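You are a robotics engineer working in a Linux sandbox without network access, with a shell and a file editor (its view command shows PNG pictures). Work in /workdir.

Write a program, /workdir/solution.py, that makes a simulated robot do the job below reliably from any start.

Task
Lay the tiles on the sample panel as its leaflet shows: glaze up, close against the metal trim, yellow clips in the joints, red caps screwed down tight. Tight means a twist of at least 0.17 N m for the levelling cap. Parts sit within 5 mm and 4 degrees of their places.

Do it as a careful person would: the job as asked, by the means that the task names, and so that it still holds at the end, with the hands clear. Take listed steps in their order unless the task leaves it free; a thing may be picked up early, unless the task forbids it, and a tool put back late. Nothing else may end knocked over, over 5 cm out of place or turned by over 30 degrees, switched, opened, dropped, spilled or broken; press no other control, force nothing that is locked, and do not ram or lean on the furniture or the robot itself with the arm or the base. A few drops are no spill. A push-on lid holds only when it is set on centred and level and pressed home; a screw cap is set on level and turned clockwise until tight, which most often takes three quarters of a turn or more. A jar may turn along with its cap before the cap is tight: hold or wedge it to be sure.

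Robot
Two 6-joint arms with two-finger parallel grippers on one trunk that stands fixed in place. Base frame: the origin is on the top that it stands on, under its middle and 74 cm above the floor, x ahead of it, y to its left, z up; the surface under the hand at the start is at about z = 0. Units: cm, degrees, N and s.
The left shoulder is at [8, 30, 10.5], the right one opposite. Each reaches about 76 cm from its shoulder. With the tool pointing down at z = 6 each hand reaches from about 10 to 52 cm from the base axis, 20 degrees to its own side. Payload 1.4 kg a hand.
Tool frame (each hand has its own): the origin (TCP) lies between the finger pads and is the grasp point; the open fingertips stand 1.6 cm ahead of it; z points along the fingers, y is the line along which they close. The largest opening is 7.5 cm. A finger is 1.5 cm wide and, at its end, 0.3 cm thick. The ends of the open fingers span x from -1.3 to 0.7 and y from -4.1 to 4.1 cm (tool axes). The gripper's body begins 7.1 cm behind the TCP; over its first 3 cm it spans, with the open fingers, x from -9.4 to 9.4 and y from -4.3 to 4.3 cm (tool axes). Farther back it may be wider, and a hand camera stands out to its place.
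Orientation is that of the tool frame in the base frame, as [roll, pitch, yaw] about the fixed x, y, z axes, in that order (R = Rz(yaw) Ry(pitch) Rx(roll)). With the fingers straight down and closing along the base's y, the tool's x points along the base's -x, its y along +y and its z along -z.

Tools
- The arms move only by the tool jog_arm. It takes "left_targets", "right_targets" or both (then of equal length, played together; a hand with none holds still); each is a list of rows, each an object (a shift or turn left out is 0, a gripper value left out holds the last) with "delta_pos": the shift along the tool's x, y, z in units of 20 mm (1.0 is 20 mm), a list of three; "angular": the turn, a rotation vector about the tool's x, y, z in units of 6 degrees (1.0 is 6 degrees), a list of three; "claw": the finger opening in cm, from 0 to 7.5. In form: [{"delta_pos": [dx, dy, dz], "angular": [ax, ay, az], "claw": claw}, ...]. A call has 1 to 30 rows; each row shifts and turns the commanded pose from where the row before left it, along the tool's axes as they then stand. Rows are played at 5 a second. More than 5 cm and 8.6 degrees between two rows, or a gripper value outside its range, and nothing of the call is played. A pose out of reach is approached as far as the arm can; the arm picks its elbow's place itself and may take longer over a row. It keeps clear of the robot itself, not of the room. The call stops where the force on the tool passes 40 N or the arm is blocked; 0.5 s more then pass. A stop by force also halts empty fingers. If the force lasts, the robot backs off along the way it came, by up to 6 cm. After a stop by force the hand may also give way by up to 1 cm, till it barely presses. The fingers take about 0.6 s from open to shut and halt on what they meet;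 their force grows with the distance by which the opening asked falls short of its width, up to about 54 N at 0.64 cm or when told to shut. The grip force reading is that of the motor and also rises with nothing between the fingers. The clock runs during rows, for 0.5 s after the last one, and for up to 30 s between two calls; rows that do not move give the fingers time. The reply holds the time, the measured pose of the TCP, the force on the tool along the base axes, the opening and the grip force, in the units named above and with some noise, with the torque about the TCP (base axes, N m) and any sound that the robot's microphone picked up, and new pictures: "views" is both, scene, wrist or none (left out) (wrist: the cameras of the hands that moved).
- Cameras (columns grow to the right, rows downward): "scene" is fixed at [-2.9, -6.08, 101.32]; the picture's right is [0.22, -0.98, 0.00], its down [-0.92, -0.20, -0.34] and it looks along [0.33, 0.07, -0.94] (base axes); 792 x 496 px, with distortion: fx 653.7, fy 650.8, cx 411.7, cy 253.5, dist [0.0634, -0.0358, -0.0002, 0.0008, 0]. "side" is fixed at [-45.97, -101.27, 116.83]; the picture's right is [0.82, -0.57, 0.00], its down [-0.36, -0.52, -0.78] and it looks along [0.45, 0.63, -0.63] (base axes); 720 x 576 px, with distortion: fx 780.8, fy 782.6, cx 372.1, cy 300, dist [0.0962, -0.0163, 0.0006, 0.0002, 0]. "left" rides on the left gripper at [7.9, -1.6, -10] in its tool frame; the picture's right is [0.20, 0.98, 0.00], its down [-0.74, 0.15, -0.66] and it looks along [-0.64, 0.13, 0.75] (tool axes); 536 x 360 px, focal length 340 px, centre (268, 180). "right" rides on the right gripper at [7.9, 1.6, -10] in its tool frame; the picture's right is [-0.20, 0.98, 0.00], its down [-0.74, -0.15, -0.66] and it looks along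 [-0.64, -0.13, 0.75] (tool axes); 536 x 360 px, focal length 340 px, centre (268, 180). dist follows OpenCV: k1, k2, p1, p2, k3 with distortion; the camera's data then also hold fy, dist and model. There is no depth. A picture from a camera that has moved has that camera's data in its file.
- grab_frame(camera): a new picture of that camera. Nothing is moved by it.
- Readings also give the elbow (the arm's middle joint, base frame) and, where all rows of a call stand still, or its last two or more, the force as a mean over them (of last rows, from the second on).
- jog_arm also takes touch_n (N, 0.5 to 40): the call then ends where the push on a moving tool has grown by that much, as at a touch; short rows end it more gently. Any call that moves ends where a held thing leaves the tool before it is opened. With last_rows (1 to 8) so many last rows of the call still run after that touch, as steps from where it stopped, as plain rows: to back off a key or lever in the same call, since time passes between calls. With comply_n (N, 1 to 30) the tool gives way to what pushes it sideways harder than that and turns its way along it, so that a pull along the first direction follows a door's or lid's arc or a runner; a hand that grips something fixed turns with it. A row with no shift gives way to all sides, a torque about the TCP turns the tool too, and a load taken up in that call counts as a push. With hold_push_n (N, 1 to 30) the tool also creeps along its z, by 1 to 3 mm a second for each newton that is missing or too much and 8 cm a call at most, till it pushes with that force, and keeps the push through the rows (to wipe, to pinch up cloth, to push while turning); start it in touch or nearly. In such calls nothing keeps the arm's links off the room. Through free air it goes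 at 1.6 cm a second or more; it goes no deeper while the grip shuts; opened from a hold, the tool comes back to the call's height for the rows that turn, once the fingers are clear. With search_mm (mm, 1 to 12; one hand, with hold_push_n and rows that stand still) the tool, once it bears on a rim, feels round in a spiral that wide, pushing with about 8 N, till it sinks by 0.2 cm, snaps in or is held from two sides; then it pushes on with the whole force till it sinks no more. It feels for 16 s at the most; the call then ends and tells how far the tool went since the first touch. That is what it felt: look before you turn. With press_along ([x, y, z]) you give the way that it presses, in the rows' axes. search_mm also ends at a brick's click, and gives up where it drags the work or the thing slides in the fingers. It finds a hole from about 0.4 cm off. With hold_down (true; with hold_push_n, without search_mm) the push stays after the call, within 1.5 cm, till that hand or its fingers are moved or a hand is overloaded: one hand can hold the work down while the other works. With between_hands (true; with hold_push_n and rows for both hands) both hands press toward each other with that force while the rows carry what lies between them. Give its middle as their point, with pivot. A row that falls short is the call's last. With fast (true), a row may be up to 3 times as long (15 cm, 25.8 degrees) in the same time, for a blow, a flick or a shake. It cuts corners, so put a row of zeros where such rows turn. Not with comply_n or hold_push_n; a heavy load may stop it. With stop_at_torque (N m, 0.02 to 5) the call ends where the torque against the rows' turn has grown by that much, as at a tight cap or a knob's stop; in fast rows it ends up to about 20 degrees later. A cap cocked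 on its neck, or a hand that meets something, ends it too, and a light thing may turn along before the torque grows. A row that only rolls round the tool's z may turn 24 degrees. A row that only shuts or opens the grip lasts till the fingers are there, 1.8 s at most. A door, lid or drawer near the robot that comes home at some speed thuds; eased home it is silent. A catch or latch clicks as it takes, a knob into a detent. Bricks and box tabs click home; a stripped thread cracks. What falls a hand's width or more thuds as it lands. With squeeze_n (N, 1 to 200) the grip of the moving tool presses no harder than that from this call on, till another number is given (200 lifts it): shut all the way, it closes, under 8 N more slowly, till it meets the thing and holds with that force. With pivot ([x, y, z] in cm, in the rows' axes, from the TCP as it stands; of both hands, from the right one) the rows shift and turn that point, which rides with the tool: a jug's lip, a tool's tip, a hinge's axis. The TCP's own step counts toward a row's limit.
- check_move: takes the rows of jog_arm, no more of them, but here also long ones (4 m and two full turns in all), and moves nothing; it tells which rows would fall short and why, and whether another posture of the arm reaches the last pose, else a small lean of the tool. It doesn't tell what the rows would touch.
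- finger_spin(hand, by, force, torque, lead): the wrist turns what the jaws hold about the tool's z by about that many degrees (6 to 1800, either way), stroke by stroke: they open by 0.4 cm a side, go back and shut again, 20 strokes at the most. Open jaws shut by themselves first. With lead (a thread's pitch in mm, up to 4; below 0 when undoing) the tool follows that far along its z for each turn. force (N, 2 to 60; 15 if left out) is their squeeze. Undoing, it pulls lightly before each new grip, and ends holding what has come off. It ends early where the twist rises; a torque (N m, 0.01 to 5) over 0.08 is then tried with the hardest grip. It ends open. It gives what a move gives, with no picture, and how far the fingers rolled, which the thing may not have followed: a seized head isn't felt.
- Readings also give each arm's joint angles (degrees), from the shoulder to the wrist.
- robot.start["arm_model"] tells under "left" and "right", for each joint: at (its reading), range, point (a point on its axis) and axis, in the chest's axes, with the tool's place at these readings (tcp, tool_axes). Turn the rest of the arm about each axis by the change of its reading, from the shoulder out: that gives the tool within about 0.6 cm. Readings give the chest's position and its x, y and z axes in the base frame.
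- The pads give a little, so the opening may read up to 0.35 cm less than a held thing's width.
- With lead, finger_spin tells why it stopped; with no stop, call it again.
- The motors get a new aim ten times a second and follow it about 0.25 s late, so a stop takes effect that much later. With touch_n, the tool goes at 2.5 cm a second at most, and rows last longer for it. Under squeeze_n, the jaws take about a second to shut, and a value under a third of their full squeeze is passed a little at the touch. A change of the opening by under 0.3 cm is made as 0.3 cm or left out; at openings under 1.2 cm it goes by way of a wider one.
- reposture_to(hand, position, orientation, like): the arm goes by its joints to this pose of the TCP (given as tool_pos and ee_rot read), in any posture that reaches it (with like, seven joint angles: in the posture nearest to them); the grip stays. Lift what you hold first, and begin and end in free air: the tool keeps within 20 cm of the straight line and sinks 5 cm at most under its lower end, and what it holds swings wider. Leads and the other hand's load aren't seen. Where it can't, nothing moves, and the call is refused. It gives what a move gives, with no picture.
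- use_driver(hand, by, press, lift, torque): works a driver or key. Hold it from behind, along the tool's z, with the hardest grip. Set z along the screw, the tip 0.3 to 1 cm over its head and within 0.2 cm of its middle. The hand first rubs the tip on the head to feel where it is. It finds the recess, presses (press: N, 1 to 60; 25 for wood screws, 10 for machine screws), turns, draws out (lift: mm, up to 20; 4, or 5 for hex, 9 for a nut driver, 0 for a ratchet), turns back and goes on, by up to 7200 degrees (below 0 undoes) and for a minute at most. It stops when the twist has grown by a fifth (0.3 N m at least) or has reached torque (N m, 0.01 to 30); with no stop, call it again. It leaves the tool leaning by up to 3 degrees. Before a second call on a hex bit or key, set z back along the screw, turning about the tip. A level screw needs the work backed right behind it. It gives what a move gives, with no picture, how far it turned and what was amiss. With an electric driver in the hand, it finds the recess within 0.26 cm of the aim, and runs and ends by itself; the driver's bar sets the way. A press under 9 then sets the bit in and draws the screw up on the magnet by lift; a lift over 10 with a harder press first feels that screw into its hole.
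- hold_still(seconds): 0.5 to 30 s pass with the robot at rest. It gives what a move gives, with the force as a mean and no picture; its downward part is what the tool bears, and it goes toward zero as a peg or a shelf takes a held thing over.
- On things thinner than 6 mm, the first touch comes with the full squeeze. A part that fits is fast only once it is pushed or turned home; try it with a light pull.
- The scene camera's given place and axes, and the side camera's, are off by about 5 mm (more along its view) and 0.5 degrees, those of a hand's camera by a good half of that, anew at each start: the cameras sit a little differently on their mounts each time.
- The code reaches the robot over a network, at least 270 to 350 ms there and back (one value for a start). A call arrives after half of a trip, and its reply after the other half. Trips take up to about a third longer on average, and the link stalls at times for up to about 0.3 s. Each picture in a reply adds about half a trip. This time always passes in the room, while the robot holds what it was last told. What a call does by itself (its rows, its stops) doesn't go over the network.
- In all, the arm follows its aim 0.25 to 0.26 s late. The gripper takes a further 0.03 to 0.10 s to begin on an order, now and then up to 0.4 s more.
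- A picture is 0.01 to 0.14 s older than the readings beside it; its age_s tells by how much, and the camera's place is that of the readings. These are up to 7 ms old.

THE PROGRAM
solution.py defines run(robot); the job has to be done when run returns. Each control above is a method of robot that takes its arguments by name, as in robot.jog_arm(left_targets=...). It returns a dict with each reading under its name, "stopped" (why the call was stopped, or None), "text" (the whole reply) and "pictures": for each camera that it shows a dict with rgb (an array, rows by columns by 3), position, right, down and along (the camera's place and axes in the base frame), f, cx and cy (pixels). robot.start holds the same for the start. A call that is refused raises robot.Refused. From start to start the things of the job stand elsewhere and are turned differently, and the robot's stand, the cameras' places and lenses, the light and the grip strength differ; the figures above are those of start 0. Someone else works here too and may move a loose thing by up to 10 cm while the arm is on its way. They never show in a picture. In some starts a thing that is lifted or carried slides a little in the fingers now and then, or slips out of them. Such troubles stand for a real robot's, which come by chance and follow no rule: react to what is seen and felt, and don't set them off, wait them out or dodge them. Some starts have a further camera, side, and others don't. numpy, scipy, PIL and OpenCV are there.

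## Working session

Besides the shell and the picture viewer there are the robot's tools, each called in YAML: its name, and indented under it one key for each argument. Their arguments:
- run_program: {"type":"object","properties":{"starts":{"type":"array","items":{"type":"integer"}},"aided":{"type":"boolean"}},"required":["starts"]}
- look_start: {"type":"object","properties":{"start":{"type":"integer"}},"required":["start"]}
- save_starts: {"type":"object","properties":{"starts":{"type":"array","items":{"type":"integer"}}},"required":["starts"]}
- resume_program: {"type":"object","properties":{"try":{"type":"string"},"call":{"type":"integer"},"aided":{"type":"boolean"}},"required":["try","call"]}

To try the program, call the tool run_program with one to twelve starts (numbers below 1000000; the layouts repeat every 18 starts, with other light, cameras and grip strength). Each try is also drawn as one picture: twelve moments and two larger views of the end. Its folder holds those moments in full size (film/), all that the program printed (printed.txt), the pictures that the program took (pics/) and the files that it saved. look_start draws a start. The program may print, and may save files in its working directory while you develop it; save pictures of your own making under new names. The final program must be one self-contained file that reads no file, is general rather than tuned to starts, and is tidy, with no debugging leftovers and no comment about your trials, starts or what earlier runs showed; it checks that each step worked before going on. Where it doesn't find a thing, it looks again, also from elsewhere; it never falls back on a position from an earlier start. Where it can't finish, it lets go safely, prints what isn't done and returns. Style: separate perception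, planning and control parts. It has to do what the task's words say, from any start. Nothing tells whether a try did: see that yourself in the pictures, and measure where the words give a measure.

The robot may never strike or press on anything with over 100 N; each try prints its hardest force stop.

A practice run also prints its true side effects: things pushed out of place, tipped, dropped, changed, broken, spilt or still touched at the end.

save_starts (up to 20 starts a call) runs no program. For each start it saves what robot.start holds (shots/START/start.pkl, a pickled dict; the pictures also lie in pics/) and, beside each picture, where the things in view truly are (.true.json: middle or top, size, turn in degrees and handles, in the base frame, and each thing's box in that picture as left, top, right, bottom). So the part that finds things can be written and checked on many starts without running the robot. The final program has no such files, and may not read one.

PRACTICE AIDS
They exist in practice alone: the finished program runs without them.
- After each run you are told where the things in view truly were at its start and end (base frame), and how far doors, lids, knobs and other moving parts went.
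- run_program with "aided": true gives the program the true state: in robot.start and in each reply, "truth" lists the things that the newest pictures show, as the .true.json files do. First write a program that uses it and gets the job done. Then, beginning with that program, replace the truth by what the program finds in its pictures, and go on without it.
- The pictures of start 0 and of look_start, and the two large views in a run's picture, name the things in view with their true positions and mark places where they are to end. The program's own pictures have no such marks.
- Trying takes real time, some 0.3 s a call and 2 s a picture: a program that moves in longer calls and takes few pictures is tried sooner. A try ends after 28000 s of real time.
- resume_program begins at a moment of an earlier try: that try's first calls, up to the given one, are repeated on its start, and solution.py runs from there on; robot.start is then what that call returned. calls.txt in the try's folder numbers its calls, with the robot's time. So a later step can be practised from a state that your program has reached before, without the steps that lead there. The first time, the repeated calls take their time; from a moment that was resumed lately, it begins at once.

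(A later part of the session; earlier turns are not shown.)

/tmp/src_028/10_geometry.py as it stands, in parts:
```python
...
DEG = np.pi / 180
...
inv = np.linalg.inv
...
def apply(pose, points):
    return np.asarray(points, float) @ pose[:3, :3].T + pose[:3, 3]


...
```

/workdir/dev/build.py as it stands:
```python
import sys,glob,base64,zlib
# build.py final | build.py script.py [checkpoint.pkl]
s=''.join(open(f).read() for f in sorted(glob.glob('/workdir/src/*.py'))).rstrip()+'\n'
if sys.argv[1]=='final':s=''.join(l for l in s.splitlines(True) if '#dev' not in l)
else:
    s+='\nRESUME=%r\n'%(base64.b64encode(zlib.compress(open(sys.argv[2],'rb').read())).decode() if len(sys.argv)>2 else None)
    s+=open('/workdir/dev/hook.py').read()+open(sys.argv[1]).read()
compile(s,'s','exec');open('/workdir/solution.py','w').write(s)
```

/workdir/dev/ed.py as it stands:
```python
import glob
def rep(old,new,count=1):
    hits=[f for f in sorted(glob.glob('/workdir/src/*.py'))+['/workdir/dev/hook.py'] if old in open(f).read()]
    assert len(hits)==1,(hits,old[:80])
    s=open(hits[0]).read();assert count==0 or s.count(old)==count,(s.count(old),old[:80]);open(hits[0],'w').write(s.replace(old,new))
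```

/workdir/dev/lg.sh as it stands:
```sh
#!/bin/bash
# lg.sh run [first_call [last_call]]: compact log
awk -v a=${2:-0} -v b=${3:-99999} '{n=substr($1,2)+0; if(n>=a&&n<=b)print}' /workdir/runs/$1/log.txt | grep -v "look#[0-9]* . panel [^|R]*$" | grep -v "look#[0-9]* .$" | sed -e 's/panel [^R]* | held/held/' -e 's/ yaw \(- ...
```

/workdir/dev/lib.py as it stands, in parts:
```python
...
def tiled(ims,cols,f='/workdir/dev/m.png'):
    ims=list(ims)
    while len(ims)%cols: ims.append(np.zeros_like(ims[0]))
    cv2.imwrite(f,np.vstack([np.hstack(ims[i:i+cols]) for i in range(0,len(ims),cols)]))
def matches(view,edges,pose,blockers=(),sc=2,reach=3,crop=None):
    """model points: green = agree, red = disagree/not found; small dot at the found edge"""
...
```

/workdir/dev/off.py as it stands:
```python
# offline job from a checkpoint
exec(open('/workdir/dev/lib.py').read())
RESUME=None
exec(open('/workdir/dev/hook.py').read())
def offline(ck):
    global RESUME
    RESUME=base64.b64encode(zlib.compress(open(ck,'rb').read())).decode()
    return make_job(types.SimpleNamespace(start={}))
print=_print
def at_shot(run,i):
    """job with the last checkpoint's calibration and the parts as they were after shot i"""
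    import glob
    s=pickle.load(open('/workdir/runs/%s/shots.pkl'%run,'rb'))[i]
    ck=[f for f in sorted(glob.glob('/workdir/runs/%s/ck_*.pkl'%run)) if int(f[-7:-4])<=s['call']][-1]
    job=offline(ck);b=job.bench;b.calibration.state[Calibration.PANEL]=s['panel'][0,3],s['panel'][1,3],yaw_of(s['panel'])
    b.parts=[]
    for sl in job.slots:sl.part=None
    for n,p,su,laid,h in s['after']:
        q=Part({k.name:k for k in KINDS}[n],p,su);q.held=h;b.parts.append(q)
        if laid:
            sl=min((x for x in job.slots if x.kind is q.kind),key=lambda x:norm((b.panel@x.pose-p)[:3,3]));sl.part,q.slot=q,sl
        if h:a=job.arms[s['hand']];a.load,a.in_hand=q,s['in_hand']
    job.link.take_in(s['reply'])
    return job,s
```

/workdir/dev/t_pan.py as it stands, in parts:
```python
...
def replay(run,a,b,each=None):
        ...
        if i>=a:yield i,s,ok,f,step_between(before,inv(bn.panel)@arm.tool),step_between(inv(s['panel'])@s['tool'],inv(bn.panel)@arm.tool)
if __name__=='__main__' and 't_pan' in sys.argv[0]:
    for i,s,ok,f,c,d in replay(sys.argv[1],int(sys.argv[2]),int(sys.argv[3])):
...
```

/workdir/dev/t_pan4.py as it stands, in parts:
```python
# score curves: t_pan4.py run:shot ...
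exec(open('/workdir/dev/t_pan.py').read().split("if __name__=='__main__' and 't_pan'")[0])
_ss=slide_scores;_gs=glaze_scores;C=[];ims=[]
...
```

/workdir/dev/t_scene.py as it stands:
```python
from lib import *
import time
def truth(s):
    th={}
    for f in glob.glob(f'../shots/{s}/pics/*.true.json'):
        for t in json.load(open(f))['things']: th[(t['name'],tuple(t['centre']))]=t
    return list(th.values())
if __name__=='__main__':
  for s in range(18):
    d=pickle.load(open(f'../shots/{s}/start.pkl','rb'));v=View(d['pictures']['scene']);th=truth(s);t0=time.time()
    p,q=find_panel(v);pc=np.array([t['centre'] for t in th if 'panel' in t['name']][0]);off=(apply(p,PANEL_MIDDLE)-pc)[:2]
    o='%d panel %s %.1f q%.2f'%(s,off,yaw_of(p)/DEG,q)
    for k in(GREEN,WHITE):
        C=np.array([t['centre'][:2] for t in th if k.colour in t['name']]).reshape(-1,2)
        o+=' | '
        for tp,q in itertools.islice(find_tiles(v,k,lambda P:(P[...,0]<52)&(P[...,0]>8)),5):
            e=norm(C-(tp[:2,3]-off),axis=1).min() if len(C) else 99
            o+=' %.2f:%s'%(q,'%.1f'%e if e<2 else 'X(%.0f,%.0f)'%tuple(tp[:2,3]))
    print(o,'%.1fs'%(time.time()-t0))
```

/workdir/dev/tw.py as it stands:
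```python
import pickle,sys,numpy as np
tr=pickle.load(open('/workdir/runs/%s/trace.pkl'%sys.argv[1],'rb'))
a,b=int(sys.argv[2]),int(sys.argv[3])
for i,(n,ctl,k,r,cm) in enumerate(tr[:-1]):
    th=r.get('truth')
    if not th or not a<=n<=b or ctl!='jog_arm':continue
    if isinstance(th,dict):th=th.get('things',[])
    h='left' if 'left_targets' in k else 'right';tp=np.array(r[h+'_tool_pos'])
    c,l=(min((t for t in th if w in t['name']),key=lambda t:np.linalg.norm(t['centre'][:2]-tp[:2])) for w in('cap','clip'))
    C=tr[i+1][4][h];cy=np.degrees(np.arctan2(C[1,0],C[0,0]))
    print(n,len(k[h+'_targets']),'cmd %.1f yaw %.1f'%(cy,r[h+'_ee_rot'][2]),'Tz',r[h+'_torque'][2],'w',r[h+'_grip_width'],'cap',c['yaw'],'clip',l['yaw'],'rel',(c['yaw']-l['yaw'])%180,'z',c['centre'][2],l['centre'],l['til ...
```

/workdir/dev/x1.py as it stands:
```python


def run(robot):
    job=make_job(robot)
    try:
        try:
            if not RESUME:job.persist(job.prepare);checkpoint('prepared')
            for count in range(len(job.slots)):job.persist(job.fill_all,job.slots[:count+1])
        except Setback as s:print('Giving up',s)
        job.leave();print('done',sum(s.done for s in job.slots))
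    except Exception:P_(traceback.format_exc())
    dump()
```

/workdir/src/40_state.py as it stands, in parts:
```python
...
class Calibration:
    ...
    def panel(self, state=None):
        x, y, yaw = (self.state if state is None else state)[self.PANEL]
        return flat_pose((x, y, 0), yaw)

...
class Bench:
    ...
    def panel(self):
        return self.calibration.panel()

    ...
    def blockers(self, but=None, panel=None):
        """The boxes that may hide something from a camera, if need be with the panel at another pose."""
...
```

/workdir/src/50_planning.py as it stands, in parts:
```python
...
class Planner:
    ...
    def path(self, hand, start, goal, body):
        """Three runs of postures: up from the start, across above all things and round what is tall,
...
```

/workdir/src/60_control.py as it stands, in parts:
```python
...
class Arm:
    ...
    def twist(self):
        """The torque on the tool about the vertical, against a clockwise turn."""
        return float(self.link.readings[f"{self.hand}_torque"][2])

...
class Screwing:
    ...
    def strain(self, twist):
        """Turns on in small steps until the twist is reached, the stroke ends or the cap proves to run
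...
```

```bash
cd /workdir; python dev/hist.py 029_start49 | grep "T2R\|T1R\|PANEL\|END\|T2L" | cut -c1-200; W=150 dev/lg.sh 029_start49 | grep -v "take\|measure\|held"; python dev/tw.py 029_start49 0 700 | tail -8 | cut -c1-250
```

```text
359 PANEL 38.5 19.5 -90 T3L(0 0 0) T3R(0.1 0.1 0) T2L(0.2 0 1) T2R(0.2 0.2 1) T1L(0.1 0 0) T1R(0.1 0.2 0) c2R(0.3 -0.1 0) c1L(0.2 -0.1 0) c2L(0.3 -0.1 1) c1R(0.2 0 0)
388 T2L(0.2 0 2) c1L(0.2 0 -3)
391 T2L(0.2 -0.1 2) c1L(0.2 0 -2 tilt1)
396 T2L(0.2 0 2) c1L(0.2 0 -3 tilt1)
399 T2L(0.2 -0.1 2) c1L(0.2 0 -1 tilt1)
400 T2L(0.2 -0.1 1) c1L(0.2 0 -3)
404 T3R(0.2 0.1 0) T2L(0.1 0 2) c1L(0.2 0 -1 tilt1)
405 T2L(0.1 0 1) c1L(0.2 0 -3)
409 T2L(0.2 0 1) c1L(0.2 0 -3)
413 T2L(0.1 0 2) c1L(0.1 0 -2)
414 T2L(0.1 -0.1 1) c1L(0.2 0 -3) c2L(0.2 -0.1 1)
415 T2L(0.1 0 1)
416 PANEL 38.6 19.5 -90 T3L(-0.1 0 0) T3R(0.1 0.1 0) T2L(0 0 1) T2R(0.1 0.2 1) T1L(0 0 0) T1R(0 0.2 0) c2R(0.2 -0.1 0) c1L(0.1 0 -3) c2L(0.1 0 1) c1R(0.1 0 0)
417 T2L(0 0 0)
423 T2L(-0.1 -0.1 1) T1L(-0.1 0 1) c1L(0 -0.1 -3) c2L(0 0 0)
443 T2R(0.1 0.2 1 tilt1) T1R(0 0.2 0 tilt1) c1R(0.1 0.1 0 tilt3)
445 T2R(0.1 0.2 1) T1R(0 0.2 0) c1R(0.1 0 1)
462 T2R(0 0.2 1) c1R(0.1 0 -2 tilt1)
469 T2L(-0.1 0 1) c1R(0.1 0 -3)
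470 T2R(0.1 0.2 1)
472 T2R(0 0.2 1) c1R(0.1 0 -1 tilt1)
476 T2R(0 0.2 2) c1R(0.1 0 -2 tilt1)
480 T2R(0.1 0.2 1) c1R(0.1 0 -1)
481 T2R(0 0.2 1 tilt1) T1R(0 0.2 0 tilt1) c2R(0.1 -0.1 1) c1L(0 0 -3) c1R(0.1 0 -1 tilt1)
482 T2R(0 0.3 1 tilt1) c1R(0.1 0 -2 tilt1)
488 T1R(0 0.1 0 tilt1)
489 T2R(0 0.3 0 tilt1)
492 T3L(0 0 0) T2L(0 0 1) T2R(-0.1 0.2 2) T1R(-0.1 0.1 1) c2R(0.1 -0.1 1) c1R(0 -0.1 -2)
493 T2R(0 0.2 2)
494 T2R(-0.1 0.2 2)
512 T3L(-0.1 0 0) T2L(0 0 1 tilt1) T1L(0 0 0 tilt1) c1L(0 0 -3 tilt1) c2L(0 0 1 tilt2)
513 T3L(0 0 0) T2L(0 0 1) T1L(0 0 0) c1L(0 0 -3) c2L(0.1 0 1)
523 T3L(-0.1 0 0) T2R(0 0.2 2) c2L(0.1 0 -3)
531 T1R(0 0.1 1) c2L(0.2 0 -3 tilt1)
532 T2L(0.1 0 1) c2L(0.2 0 -2)
540 T1R(0 0.2 1) c2R(0.1 -0.1 0) c2L(0.2 0 -3)
550 T2L(0.2 0 1)
552 T2L(0.1 0 2) T1L(0 0 0) c1L(0.1 0 -2) c2L(0.3 0 -3)
589 T3R(0.1 0.2 0) T1R(0 0.2 0) c2R(0.2 0 -3) c2L(0.3 0 -3)
602 PANEL 38.6 19.6 -90 T3L(0 -0.1 1) T3R(0.1 0.1 0) T2L(0.1 -0.1 2) T2R(0.1 0.1 2) T1L(0 -0.1 0) T1R(0 0.1 0) c2R(0.2 -0.1 -3) c1L(0.1 -0.1 -2) c2L(0.3 -0.1 -3) c1R(0.1 -0.1 -2)
603 PANEL 38.6 19.5 -90 T3L(0 0 1) T3R(0.1 0.2 0) T2L(0.1 0 2) T2R(0.1 0.2 2) T1L(0 0 0) T1R(0 0.2 0) c2R(0.2 0 -2) c1L(0.1 0 -2) c2L(0.3 0 -3) c1R(0.1 0 -2)
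607 T1R(0 0.1 0)
608 T1R(0.1 0.1 0)
610 PANEL 38.7 19.5 -90 T3L(-0.1 0 1) T3R(0 0.2 0) T2L(0 0 2) T2R(0 0.2 2) T1L(0 0 0) T1R(0 0.1 0) c2R(0.1 0 -4) c1L(0 0 -2) c2L(0.2 0 -3) c1R(0 0 -2)
618 T3R(-0.1 0.1 1) T2R(-0.1 0.2 3) T1R(-0.2 0.3 1) c2R(0 0 -3) c1R(-0.2 0 0)
END T1L(0 0 0) T1R(-0.2 0.3 1) T2L(0 0 2) T2R(-0.1 0.2 3) T3L(-0.1 0 1) T3R(-0.1 0.1 1) c1L(0 0 -2) c1R(-0.2 0 0) c2L(0.2 0 -3) c2R(0 0 -2)
[361 668] detect cap [20.59 8.32 0.9] tilt 0 est-true [0.02 0.04 0.] true [-27.1 -25.8 2.4] 171
[361 668] detect cap [23.68 16.91 0.9] tilt 0 est-true [0.04 0.05 -0.] true [-24.1 -17.2 2.4] 151
[363 672] look#1 l panel 37/50 REJ corr [0.05 -0.04 0.09 -0.25 0.12 -0.05]
[363 672] detect cap [14.38 4.01 0.09] tilt 0 est-true [-0.06 -0.22 0.09] true [-33.2 -29.9 1.5] 118
[363 672] detect cap [20.54 8.16 0.99] tilt 0 est-true [-0.03 -0.11 0.09] true [-27.1 -25.8 2.4] 171
[366 685] detect cap [8.4 -6.84 0.08] tilt 0 est-true [-0.06 0.39 0.08] true [-39.1 -41.4 1.5] 152
[381 720] relax lag [0.13 0.15 -0.19 0.35 -0.31 0.13] F [-0.8, 1.0, 3.1] load at [-5.2 -4.73 5.1]
[385 728] locate cap sd [0.02 0.04 0.06] 94/120 d [0.06 0.1] est-true [-0.05 0.05 0.12] true [-5.1 -4.7 6.7] -174 ERR [0.03 -0.05 0.99] 0.2
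[423 842] relax lag [0.86 0.08 -0.63 0.63 -1.38 2.3] F [-1.0, 1.5, 4.3] load at [-5.37 -4.75 4.45]
[424 844] strain from 60 to 44 turned 1134 peak 0.41
[426 845] locate cap sd [0.02 0.03 0.06] 95/123 d [-0.13 0.03] est-true [0.02 0.08 0.06] true [-5.3 -4.7 5.8] 162 ERR [-0.1 -0.02 0.03] 0.5
[427 847] == checkpoint cap of row 1, left
[443 878] relax lag [-0.01 0.04 -0.06 -0.38 -0.35 -0.07] F [-0.2, -1.0, 3.8] load at [-5.19 -19.82 5.12]
[448 890] locate cap sd [0.01 0.04 0.06] 97/123 d [0.1 -0.14] est-true [0.11 -0.03 0.24] true [-5.2 -19.9 6.7] 99 ERR [0.09 -0.03 1.11] 80.2
[492 1011] relax lag [0.57 -0.08 -0.39 0.35 -0.85 2.21] F [-0.4, 1.6, 3.2] load at [-5.03 -19.89 4.11]
[493 1012] strain from 71 to 49 turned 1129 peak 0.39
[495 1014] look#12 l panel 38/58 REJ corr [-0.01 0.05 -0.04 0.09 -0.06 -0.09]
[495 1014] locate cap sd [0.02 0.03 0.05] 100/125 d [-0.04 0.1] est-true [0.18 0.17 0.11] true [-5.3 -20. 5.8] 76 ERR [0.06 0.07 0.08] 80.0
[496 1016] == checkpoint cap of row 1, right
[511 1044] relax lag [0.12 0.14 -0.04 0.15 -0.03 -0.32] F [-0.3, 1.0, -0.3] load at [-10.36 -10.62 5.08]
[515 1052] locate cap sd [0.01 0.04 0.06] 101/119 d [-0.09 0.12] est-true [-0.04 0.01 0.09] true [-10.5 -10.6 6.7] -159 ERR [-0.06 0.01 0.96] -20.3
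[552 1165] relax lag [0.49 0.03 -0.38 0.52 -0.87 2.21] F [-1.2, 0.9, 3.3] load at [-10.37 -10.62 3.97]
[553 1166] strain from 63 to 50 turned 1128 peak 0.40
[555 1168] locate cap sd [0.02 0.03 0.06] 102/125 d [0.14 0.01] est-true [-0. 0.02 0.06] true [-10.4 -10.6 5.8] 176 ERR [0.08 0.02 0.03] -20.1
[556 1170] == checkpoint cap of row 2, left
[572 1200] relax lag [-0.19 -0.06 0.02 -0.18 -0.14 -0.16] F [0.1, 0.2, 0.2] load at [-10.29 -25.97 5.29]
[576 1210] locate cap sd [0.01 0.04 0.06] 89/115 d [-0.19 0.05] est-true [0.05 0.03 0.11] true [-10.5 -25.9 6.7] 52 ERR [0.03 0.02 0.98] -80.6
[618 1332] relax lag [0.35 -0.09 -0.49 0.59 -0.65 1.71] F [0.7, 1.5, 1.4] load at [-10.25 -25.87 4.18]
[619 1333] strain from 56 to 31 turned 1137 peak 0.40
[621 1334] locate cap sd [0.03 0.02 0.05] 95/126 d [-0.1 -0.06] est-true [0.05 -0.04 0.14] true [-10.6 -25.9 5.8] 29 ERR [-0.07 -0.04 0.11] -80.5
[622 1337] == checkpoint cap of row 2, right
[622 1337] relax lag [-0.15 -0.02 0.2 0.05 -0.09 -0.2] F [-0.4, -0.4, -0.4] load at [-10.11 -25.76 5.92]
[626 1346] PRINT done 14
617 4 cmd -156.9 yaw -153.3 Tz 0.4 w 2.52 cap 27.0 clip -94.0 rel 121.0 z 5.8 [36.8, 8.9, 5.1] 0
618 5 cmd -148.8 yaw -150.5 Tz -0.23 w 2.52 cap 29.0 clip -93.0 rel 122.0 z 5.8 [36.7, 8.9, 5.1] 0
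619 2 cmd -150.5 yaw -150.4 Tz -0.04 w 2.52 cap 29.0 clip -93.0 rel 122.0 z 5.8 [36.7, 8.9, 5.1] 0
620 1 cmd -150.5 yaw -150.4 Tz -0.02 w 4.31 cap 29.0 clip -92.0 rel 121.0 z 5.8 [36.7, 8.9, 5.1] 0
622 5 cmd -150.4 yaw -150.2 Tz -0.03 w 4.31 cap 29.0 clip -92.0 rel 121.0 z 5.8 [36.7, 8.9, 5.1] 0
623 1 cmd -150.2 yaw -149.9 Tz -0.02 w 4.31 cap 29.0 clip -92.0 rel 121.0 z 5.8 [36.7, 8.9, 5.1] 0
624 1 cmd -150.2 yaw -149.7 Tz -0.01 w 5.1 cap 29.0 clip -92.0 rel 121.0 z 5.8 [36.7, 8.9, 5.1] 0
625 5 cmd -149.4 yaw -149.4 Tz -0.02 w 5.1 cap 29.0 clip -92.0 rel 121.0 z 5.8 [36.7, 8.9, 5.1] 0
```

```bash
cd /workdir; python - <<'E'
import sys;sys.path.insert(0,'/workdir/dev')
from ed import rep
rep('''    STEP, BACK, PRESS, LEAD = 3 * DEG, 4.5 * DEG, 0.35, 0.55
''','''    STEP, PRESS, LEAD = 3 * DEG, 0.35, 0.55
''')
rep('''    def strain(self, twist):
        """Turns on in small steps until the twist is reached, the stroke ends or the cap proves to run
        freely. Then turns a little back, since the clip has twisted in its lane. Gives the highest twist."""
''','''    def strain(self, twist, back):
        """Turns on in small steps until the twist is reached, the stroke ends or the cap proves to run
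        freely. Then unwinds the wrist and turns back by that much. Gives the highest twist."""
''')
rep("inv(self.arm.command)) + self.BACK","inv(self.arm.command)) + back")
rep('''        """Screws the cap down stroke by stroke until the twist shows that it is tight."""
''','''        """Screws the cap down stroke by stroke until the twist shows that it is tight. That twists the
        clip in its lane, so a column's last cap is turned a little back with all that it clamps."""
''')
rep("screw.strain(self.TIGHT))","screw.strain(self.TIGHT, self.TURN_BACK * slot.row))")
rep('''    TIGHT, TIGHT_ENOUGH = 0.38, 0.27
''','''    TIGHT, TIGHT_ENOUGH, TURN_BACK = 0.38, 0.27, 4.5 * DEG
''')
E
python dev/build.py dev/x1.py runs/028_start49/ck_358.pkl
```

```text
(no output)
```

resume_program:
  try: "028_start49"
  call: 358
  aided: true

```text
start 49: the program ran to its end; ended at 1333 s after 261 calls; force stops 0; side effects: none; picture: runs/030_start49/film.png
truly, at the start (base frame, cm): tile sample panel middle [38.5, 19.5, 2.7], turned -90.0 degrees; green brick tile middle [46.0, 47.0, 2.2], turned -90.0 degrees; white brick tile middle [46.0, -8.0, 2.2], turned -90.0 degrees; white brick tile middle [37.8, -8.0, 2.2], turned -90.0 degrees; green brick tile middle [37.8, 47.0, 2.2], turned -90.0 degrees; green brick tile middle [29.6, 47.0, 2.2], turned -90.0 degrees; white brick tile middle [29.6, -8.0, 2.2], turned -90.0 degrees; levelling clip middle [21.7, 47.8, 2.9], turned 6.0 degrees; levelling clip middle [23.0, 42.1, 2.9], turned 43.0 degrees; levelling clip middle [23.0, 36.0, 2.9], turned 176.0 degrees; levelling clip middle [25.3, 25.8, 2.9], turned -18.0 degrees; levelling cap middle [23.0, 17.6, 2.4], turned 151.0 degrees;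 levelling cap middle [20.0, 9.0, 2.4], turned 171.0 degrees; levelling cap middle [13.9, 4.9, 1.5], turned 118.0 degrees; levelling cap middle [8.0, -6.6, 1.5], turned 152.0 degrees; wax tin middle [23.0, 83.5, 1.0], turned -90.0 degrees
truly, at the end (base frame, cm): tile sample panel middle [38.7, 19.5, 2.7], turned -90.0 degrees; green brick tile middle [34.1, 27.2, 3.9], turned 91.0 degrees; white brick tile middle [34.1, 12.1, 3.9], turned -89.0 degrees; white brick tile middle [39.5, 27.2, 3.9], turned 91.0 degrees; green brick tile middle [39.4, 12.1, 3.9], turned 92.0 degrees; green brick tile middle [44.7, 27.2, 3.9], turned 90.0 degrees; white brick tile middle [44.6, 12.2, 3.9], turned -89.0 degrees; levelling clip middle [36.9, 8.9, 5.1], turned -93.0 degrees; levelling clip middle [42.1, 30.2, 5.1], turned -92.0 degrees; levelling clip middle [36.8, 24.2, 5.1], turned 87.0 degrees; levelling clip middle [41.9, 14.9, 5.1], turned -91.0 degrees; levelling cap middle [42.1, 30.2, 5.8], turned 150.0 degrees; levelling cap middle [36.8, 24.2, 5.8], turned 180.0 degrees; levelling cap middle [41.9, 14.9, 5.8], turned 82.0 degrees; levelling cap middle [36.9, 8.9, 5.8], turned 32.0 degrees; wax tin middle [23.0, 83.5, 1.0], turned -90.0 degrees
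[619 1333] PRINT done 14
```

```bash
cd /workdir; python dev/hist.py 030_start49 | grep "T2R\|T1R\|PANEL\|END\|T2L" | cut -c1-200; grep -c . runs/030_start49/log.txt; grep "strain\|PRINT" runs/030_start49/log.txt; cd dev; python t_plan.py 0 1 2 3 4 5 6 7 8 9 10 11 12 13 14 15 16 17 2>&1 | head -18
```

```text
359 PANEL 38.5 19.5 -90 T3L(0 0 0) T3R(0.1 0.1 0) T2L(0.2 0 1) T2R(0.2 0.2 1) T1L(0.1 0 0) T1R(0.1 0.2 0) c2R(0.3 -0.1 0) c1L(0.2 -0.1 0) c2L(0.3 -0.1 1) c1R(0.2 0 0)
390 T2L(0.2 0 2) c1L(0.1 0 -3)
395 T2L(0.2 -0.1 2) c1L(0.2 0 -3)
404 T2L(0.2 0 2) c1L(0.2 0 -3)
408 T3R(0.2 0.1 0) T2L(0.2 -0.1 2) c1L(0.2 0 -3)
412 T2L(0.2 0 2) c1L(0.2 0 -3)
415 T2L(0.1 -0.1 2) c1L(0.2 0 -2)
416 T2L(0.1 0 1) c1L(0.2 0 -3) c2L(0.2 0 1)
417 T2L(0.1 0 0)
418 PANEL 38.6 19.5 -90 T3L(-0.1 0 0) T3R(0.1 0.1 0) T2L(0 0 0 tilt1) T2R(0.1 0.2 1) T1L(0 0 0 tilt1) T1R(0 0.2 0) c1L(0.1 0 -3 tilt1) c2L(0 0 0) c1R(0.1 0 0)
424 T2L(0 0 0) T1L(0 0 0) c1L(0.1 0 -4)
451 T2R(0.1 0.3 1) c1R(0.1 0 -3 tilt1)
457 T2R(0 0.3 1) c1R(0.1 0 -2)
461 T2R(0.1 0.3 1) c1R(0.1 0 -3 tilt1)
466 T2R(0 0.3 2) c1R(0.1 0 -2 tilt1)
467 T2R(0.1 0.3 1) c1R(0.1 0 -3 tilt1)
471 T2R(0 0.2 1) c2R(0.1 -0.1 1) c1R(0.1 0 -3 tilt1)
475 T2R(0 0.3 1) c1R(0.1 0 -3)
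479 T2R(0 0.3 1 tilt1) T1R(0 0.2 0 tilt1) c2R(0.1 -0.1 0) c1R(0.1 0 -3 tilt1)
480 T2R(0 0.3 0 tilt1)
484 T2R(0 0.3 0 tilt2) T1R(0 0.2 0 tilt2) c1R(0.1 0 -4 tilt2)
485 T2R(0 0.3 0 tilt1) T1R(0 0.2 0 tilt1) c1R(0.1 0 -4 tilt1)
487 T2R(0 0.3 0) T1R(0 0.2 0) c1R(0.1 0 -3)
512 T3L(0 0 0) T2R(0 0.3 1) c2L(0.1 0 -3 tilt1)
518 T2L(0 0 1) T1L(0.1 0 0) c2L(0.1 0 -3 tilt1)
519 T2L(0.1 0 1) c2L(0.1 0 -3)
545 T3L(0 0 1) T2R(0.1 0.3 1) c1L(0.1 0 -2) c2L(0.2 0 -3)
574 T1R(0.1 0.2 0) c2R(0.2 0 -3) c1R(0.1 0 -2)
591 T2R(0.1 0.2 2) c2R(0.3 0 -3) c1L(0.2 0 -2)
595 T2R(0.2 0.2 2) c2R(0.3 0 -3)
599 T2R(0.1 0.2 2)
600 T3R(0.2 0.2 0) T2R(0.2 0.2 2)
605 PANEL 38.7 19.5 -90 T3R(0.1 0.3 0) T2R(0.1 0.2 2) T1L(0 0 0) T1R(0 0.2 0) c2R(0.2 0 -4) c1L(0.1 0 -2) c2L(0.1 0 -3) c1R(0.1 0 -2)
611 T3R(0 0.2 1) T2R(0 0.2 2) T1R(-0.1 0.3 1) c2R(0.2 0 -3) c1R(-0.1 0 -1)
END T1L(0 0 0) T1R(-0.1 0.3 1) T2L(0.1 0 1) T2R(0 0.2 2) T3L(0 0 1) T3R(0 0.2 1) c1L(0.1 0 -2) c1R(-0.1 0 -1) c2L(0.1 0 -3) c2R(0.2 0 -3)
66
[424 842] strain from 65 to 51 turned 1123 peak 0.38
[486 1001] strain from 62 to 50 turned 1123 peak 0.38
[546 1155] strain from 70 to 59 turned 1118 peak 0.38
[612 1320] strain from 59 to 34 turned 1134 peak 0.43
[619 1333] PRINT done 14
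0 grL0 whR-16 clL12 clL-10 whL-24 grL-8 clL0 clL-10 grL-8 whR0 caL0 caL-12 caL0 caR-12 11s
1 grL0 whR-16 clL12 clL-10 whL-24 grL-8 clL0 clL-10 grL-8 whR0 caL0 caL-12 caL0 caR-12 9s
2 grL0 whR-16 clL0 clL-10 whL-24 grL-8 clL0 cl**(17,15) grL-8 whR0 caL0 caL-12 caL0 caR-12 12s
3 grL0 whR-16 clL0 clL-10 whL-24 grL-8 clL0 clR-10 grL-8 whR0 caL0 caL-12 caL0 caR-12 10s
4 grL0 whR-16 clL0 clL-10 whL-24 grL-8 clL0 clL-10 grL-8 whR0 caL0 caL-12 caL0 caR-12 11s
5 grL0 whR-16 clL12 clL-10 whL-24 grL-8 clL24 clL-10 grL-8 whR0 caL0 caL-12 caL0 caR-12 11s
6 grL0 whR-8 clL0 clL-10 whR-24 grL-16 clL0 clR0 grL0 whR0 caL-12 caR-12 caL0 caR0 11s
7 grL0 whR-16 clL12 clL-10 whL-24 grL-8 clL0 clR-10 grL-8 whR0 caL0 caL-12 caL0 caR-12 10s
8 grL-8 whR-8 clL0 clR-10 whR-16 grL-16 clL0 clR-30 grL0 whR0 caL-12 caR-12 caL-12 caR0 12s
9 grL0 whR-16 clL0 clL-10 whL-24 grL-8 clL24 cl**(18,13) grL-8 whR0 caL0 caL-12 caL0 caR-12 11s
10 grL0 whR-8 clL12 clL-10 whR-24 grL-16 clL0 clR0 grL0 whR0 caL-12 caR-12 caL0 caR0 11s
11 grL0 whR-16 clL0 clL-10 whL-24 grL-8 clL0 clL-10 grL-8 whR0 caL0 caL-12 caL0 caR-12 13s
12 grL0 whR-16 clL0 clL-10 whL-24 grL-8 clL0 clR-10 grL-8 whR0 caL0 caL-12 caL0 caR-12 12s
13 grL0 whL-8 clL0 clL0 whL-16 grL-8 clL0 clL0 grL0 whR-16 caL0 caL-12 caL0 caL0 10s
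14 grL0 whR-24 clL24 clL0 whL-16 grL-8 clL0 clL-10 grL0 whR-8 caL0 caL-12 caL0 caR-12 11s
15 grL0 whR-16 clL12 clL-10 whL-24 grL-8 clL12 clL-10 grL-8 whR0 caL0 caL-12 caL0 caR-12 11s
16 grL0 whR-16 clL0 clL-10 whL-24 grL-8 clL0 clR-10 grL-8 whR0 caL0 caL-12 caL0 caR-12 11s
17 grL0 whR-16 clL0 clL-10 whL-24 grL-8 clL0 clL-10 grL-8 whR0 caL0 caL-12 caL0 caR-12 10s
```

```bash
cd /workdir; W=165 dev/lg.sh 028_start35 150 185; python dev/hist.py 028_start35 150 185 | cut -c1-100 | head -20; echo; W=165 dev/lg.sh 028_start50 305 345;  python dev/hist.py 028_start50 315 335 | cut -c1-100 | head -20; echo; W=165 dev/lg.sh 028_start36 360 380;  echo; W=165 dev/lg.sh 028_start43 76 104; python dev/hist.py 028_start43 76 110 | cut -c1-100 | head -20
```

```text
[150 303] measure clip True 87/88 d [-0.09 -0.02 -0.01 0.07 0.07 -0.13] est-true [0.12 0.26 0.] true [-22. -3.2 2.9] 28 tilt 0
[155 310] look#36 l held 68/70 d [0.06 0.02 -0.2 -0.17 -0.84 -0.03] est-true [0.05 0.27 0.08] true [-22.1 -3.2 4.2] 28
[157 317] look#37 l held 71/71 d [0.03 0.01 -0.05 0.1 -0.03 0.13] est-true [-0.09 0.11 0.03] true [-7.6 -19.4 6.7] yaw -89 tilt 1
[165 331] locate clip sd [inf inf inf] 36/78 d [0.16 -0.13] est-true [0.08 0.17 -0.17] true [-7.7 -20.2 5.3] yaw -90 tilt 9 ERR [-2.6 0.] 0.0
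[167 335] locate clip sd [0.04 0.03 0.02] 46/78 d [0.26 -0.68] est-true [0.18 -0.38 -0.17] true [-7.7 -20.2 5.3] yaw -90 tilt 9 ERR [-2.34 -0.68] 2.0
[169 339] locate clip sd [0.02 0.03 0.02] 47/76 d [-0.06 0.05] est-true [0.11 -0.34 -0.17] true [-7.7 -20.2 5.3] yaw -90 tilt 9 ERR [-2.41 -0.64] 2.7
[169 339] PRINT Setback: the clip of row 1, right stands beside its lane.
[169 339] relax lag [0.05 -0.04 -0.22 0.28 0.18 -0.3] F [0.3, -0.6, -0.2] load at [-7.85 -20.29 5.08]
[173 348] scan gr?(37,36,1.7) gr?(45,36,1.7) wh?(29,-19,1.7) wh?(45,-19,1.7) cl?(38,4,3.4) cl(15,14,0.0) cl(22,33,0.9) ca(15,6,0.0) ca?(22,-2,0.9) ca?(22,-9,0.9) ca?
[175 356] locate clip sd [0.02 0.03 0.02] 54/54 d [-0.03 0.05] est-true [0.12 0.12 0.03] true [-5.3 -4.7 5.1] 91 ERR [-0. 0.02] -0.6
[175 356] == checkpoint clip of row 1, left
[177 362] detect clip [38.71 3.85 3.38] tilt 11 est-true [-0.01 0.08 0.04] true [-7.7 -20.2 5.3] yaw -90 tilt 9
[177 362] take clip left [38.71 3.85 3.38] lean 10 w 0.2
[179 367] measure clip True 81/95 d [-0.01 -0.02 -0.08 1.26 0.66 1.05] est-true [-0.01 0.01 -0.03] true [-7.7 -20.2 5.3] yaw -90 tilt 9 tilt 10
[184 374] look#44 l held 67/69 d [-0.14 0.04 -0.14 -0.04 0.35 0.2] est-true [-0.03 -0.03 0.01] true [-8.1 -20. 6.] yaw -89 tilt 8
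156 c1R(-2.3 0.5 1 tilt1)
158 c1R(-2.4 0.3 1 tilt1)
159 c1R(-2.4 0.1 1 tilt9)
160 c1R(-2.5 0.1 0 tilt9)
161 c1R(-2.4 -0.9 0 tilt8)
162 c1R(-2.4 -0.3 0 tilt9)
182 c1R(-2.1 -0.3 0 tilt9)
END T1L(-0.1 0 1) T1R(0 0.2 1) T2L(0 -0.1 2) T2R(0 0.1 3) T3L(-0.1 -0.1 1) T3R(-0.1 -0.2 1) c1L(0 0 

[305 588] locate clip sd [0.03 0.04 0.02] 37/53 d [0.09 -0.] est-true [0.01 0.06 0.03] true [-10.4 -10.7 5.1] 90 ERR [0.09 -0.04] 0.7
[305 588] == checkpoint clip of row 2, left
[316 620] detect clip [19.15 39.82 0.77] tilt 20 est-true [0.17 0.34 0.05] true [-28.8 12.5 2.6] yaw -136 tilt 21
[316 620] take clip left [19.15 39.82 0.77] lean -0 w 1.0
[318 626] measure clip True 72/81 d [-0.31 0.19 -0.05 0.51 1.14 0.68] est-true [-0.11 0.51 0.01] true [-28.8 12.5 2.6] yaw -136 tilt 21 tilt 19
[323 633] look#72 l | held 58/59 d [0.03 -0.01 -0.03 0.21 0.12 0.39] est-true [-0.05 0.32 0.02] true [-28.8 12.6 3.9] yaw -136 tilt 20
[325 640] look#73 l held 57/60 d [0.01 0.01 -0.05 0.01 -0.49 -0.24] est-true [-0.1 0.05 0.13] true [-12.9 -25.6 6.6] 91
[333 655] locate clip sd [0.02 0.03 0.02] 46/79 d [0.17 -0.49] est-true [0.09 -0.39 -0.07] true [-13. -26. 5.2] yaw 90 tilt 8 ERR [-2.43 -0.49] 3.8
[333 655] PRINT Setback: the clip of row 2, right stands beside its lane.
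[333 655] relax lag [-0. 0.04 -0.03 0.32 0.15 -0.19] F [-0.7, 0.5, 0.9] load at [-13.45 -25.92 4.73]
[337 665] scan wh(15,-8,0.1) ca?(24,6,0.9) ca?(23,-6,0.9) ca(8,6,0.0) ca?(22,-21,0.9) cl?(33,1,3.4)
[339 673] locate clip sd [0.02 0.03 0.02] 38/39 d [0.02 0.01] est-true [0.03 0.08 0.03] true [-10.4 -10.7 5.1] 90 ERR [0.11 -0.02] 0.2
[339 673] == checkpoint clip of row 2, left
[341 680] detect clip [34.03 0.51 3.17] tilt 9 est-true [0.12 -0.06 -0.05] true [-13. -26. 5.2] yaw 90 tilt 8
[341 680] take clip left [34.03 0.51 3.17] lean -0 w 0.2
[343 683] measure clip True 72/93 d [-0.23 0.06 0.07 -0.44 -0.26 0.81] est-true [-0.12 0.01 0.02] true [-13. -26. 5.2] yaw 90 tilt 8 tilt 10
324 c2R(-2.3 0.3 1)
326 c2R(-2.4 0.3 0 tilt1)
327 c2R(-2.5 0.3 0 tilt1)
328 c2R(-2.5 0.2 0 tilt1)
329 c2R(-2.4 -0.3 0)
330 c2R(-2.4 -0.2 0 tilt3)
331 c2R(-2.4 -0.1 0 tilt8)
END T1L(-0.1 -0.1 1) T1R(-0.1 0.2 1) T2L(0 -0.1 2) T2R(-0.1 0.1 3) T3L(-0.1 -0.1 1) T3R(-0.1 0.1 1) 

[361 713] measure cap True 93/106 d [-0.11 -0.22 0.32 -0.04 0.51 0.11] est-true [-0.32 1.23 0.27] true [-28.8 -19.5 2.1] yaw -112 tilt 20 tilt 21
[366 721] look#82 l held 75/82 d [0.03 -0.01 0.06 0.38 0.76 0.02] est-true [-0.26 1.22 0.13] true [-28.8 -19.4 3.1] yaw -111 tilt 20
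[368 727] look#83 l held 73/81 d [-0.01 0.01 0.08 -0.44 1.75 0.04] est-true [-0.03 1.03 -0.01] true [-5.1 -5.8 10.] yaw -115 tilt 1
[375 744] PRINT Setback: the cap does not go over the stem.
[375 744] relax lag [-0.01 -0.15 -0.65 -0.87 0.79 -0.03] F [0.5, -1.4, 3.9] load at [-5. -4.39 6.53]
[378 748] look#84 l held 70/81 d [-0. 0.01 0.02 -0.35 0.27 0.02] est-true [-0. 0.04 -0.01] true [-4.9 -5.3 10.6] yaw -116 tilt 2

[80 155] locate white tile sd [0.02 0.02 0.02] 64/64 d [0.03 0.] est-true [-0.05 0.04 -0.02] true [-3.7 -22.8 3.9] -90 ERR [-1.22 0.07] 0.0
[84 162] advance short 0.04 lag [0.71 -0.11 -0.81 -0.23 -0.32 -0.07] F [-4.8, -2.2, 0.8]
[87 166] locate white tile sd [0.02 0.02 0.02] 63/64 d [-0.07 -0.] est-true [0. 0.14 -0.02] true [-2.6 -22.9 3.9] -90 ERR [-0.07 0.07] 0.6
[89 171] look#20 r panel 32/75 REJ corr [0.08 0.04 -0.02 0.13 -0.1 0.01]
[89 171] locate white tile sd [0.03 0.02 0.02] 69/69 d [-0.36 -0.38] est-true [-0.36 -0.24 -0.03] true [-2.6 -22.9 3.9] -90 ERR [-0.43 -0.31] 0.7
[91 175] advance short -0.08 lag [0.01 0.26 -0.28 -0.07 0.02 0.16] F [-1.8, -1.9, 0.9]
[94 179] look#21 r panel 33/64 REJ corr [0. 0. -0. 0. -0. 0.]
[94 179] locate white tile sd [0.02 0.03 0.02] 76/77 d [0.04 -0.23] est-true [-0.33 -0.26 -0.02] true [-2.6 -22.8 3.9] -90 ERR [-0.4 -0.23] 0.5
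[96 184] locate white tile sd [0.02 0.02 0.02] 65/69 d [0.33 0.] est-true [0.01 -0.26 -0.02] true [-2.6 -22.8 3.9] -90 ERR [-0.06 -0.23] 0.5
[98 188] look#23 r panel 30/46 REJ corr [0.04 -0. -0.04 0.06 -0.09 -0.]
[98 188] locate white tile sd [0.02 0.02 0.02] 68/70 d [-0.4 0.08] est-true [-0.39 -0.18 -0.03] true [-2.6 -22.8 3.9] -90 ERR [-0.46 -0.15] 0.6
[98 188] PRINT Setback: the white tile of row 1, right lies askew.
[98 188] relax lag [-0.02 -0.2 -0.2 -0.28 0.37 -0.31] F [2.7, 1.8, 0.9] load at [-2.21 -31.24 6.09]
[102 197] scan gr?(39,37,1.7) gr?(47,37,1.7) wh?(30,-19,1.7) wh?(39,-19,1.7) cl?(25,12,0.9) cl?(23,20,0.9) cl?(24,27,0.9) cl?(20,32,-0.0) ca?(24,2,0.9) ca?(13,-2,-0.
[104 206] locate white tile sd [0.02 0.02 0.02] 56/63 d [0.27 0.] est-true [-0.11 -0.18 -0.01] true [-2.6 -22.8 3.9] -90 ERR [-0.18 -0.15] 0.9
76 T1R(-1.1 0.1 0)
82 T1R(-0.3 0 1)
83 T1R(0 0 1)
84 T1R(0 0 0)
91 T1R(0 0.1 0)
106 T1R(0.1 0.1 0)
END T1L(0 0 1) T1R(0 0.1 0) T2L(0 0 2) T2R(0 0.1 3) T3L(0 0 1) T3R(-0.1 0.1 0) c1L(-0.1 0 -2) c1R(-0
```

```bash
cd /workdir/dev; cat > t_pan5.py <<'E'
# final panel fits in the replay: t_pan5.py run:shot ...
exec(open('/workdir/dev/t_pan.py').read().split("if __name__=='__main__' and 't_pan'")[0])
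ims=[]
for a in sys.argv[1:]:
    run,i=a.split(':');i=int(i);V=[]
    for r in replay(run if '_' in run else '028_start'+run,i,i,lambda i,job,arm,v,s:V.append(v)):
        b=JOB[0].bench;v=V[0];im=matches(v,panel_edges,b.panel,b.blockers(),sc=3,crop=(apply(b.panel@inv(r[1]['panel'])@r[1]['tool'],(0,0,4.5)),260));cv2.putText(im,'%s %s %s'%(a,r[2],r[4][:3]),(3,24),0,.8,(0,0,255),2);ims.append(im)
tiled(ims,2)
E
python t_pan5.py 43:23 52:24 41:74 43:84
```

```text
(no output)
```

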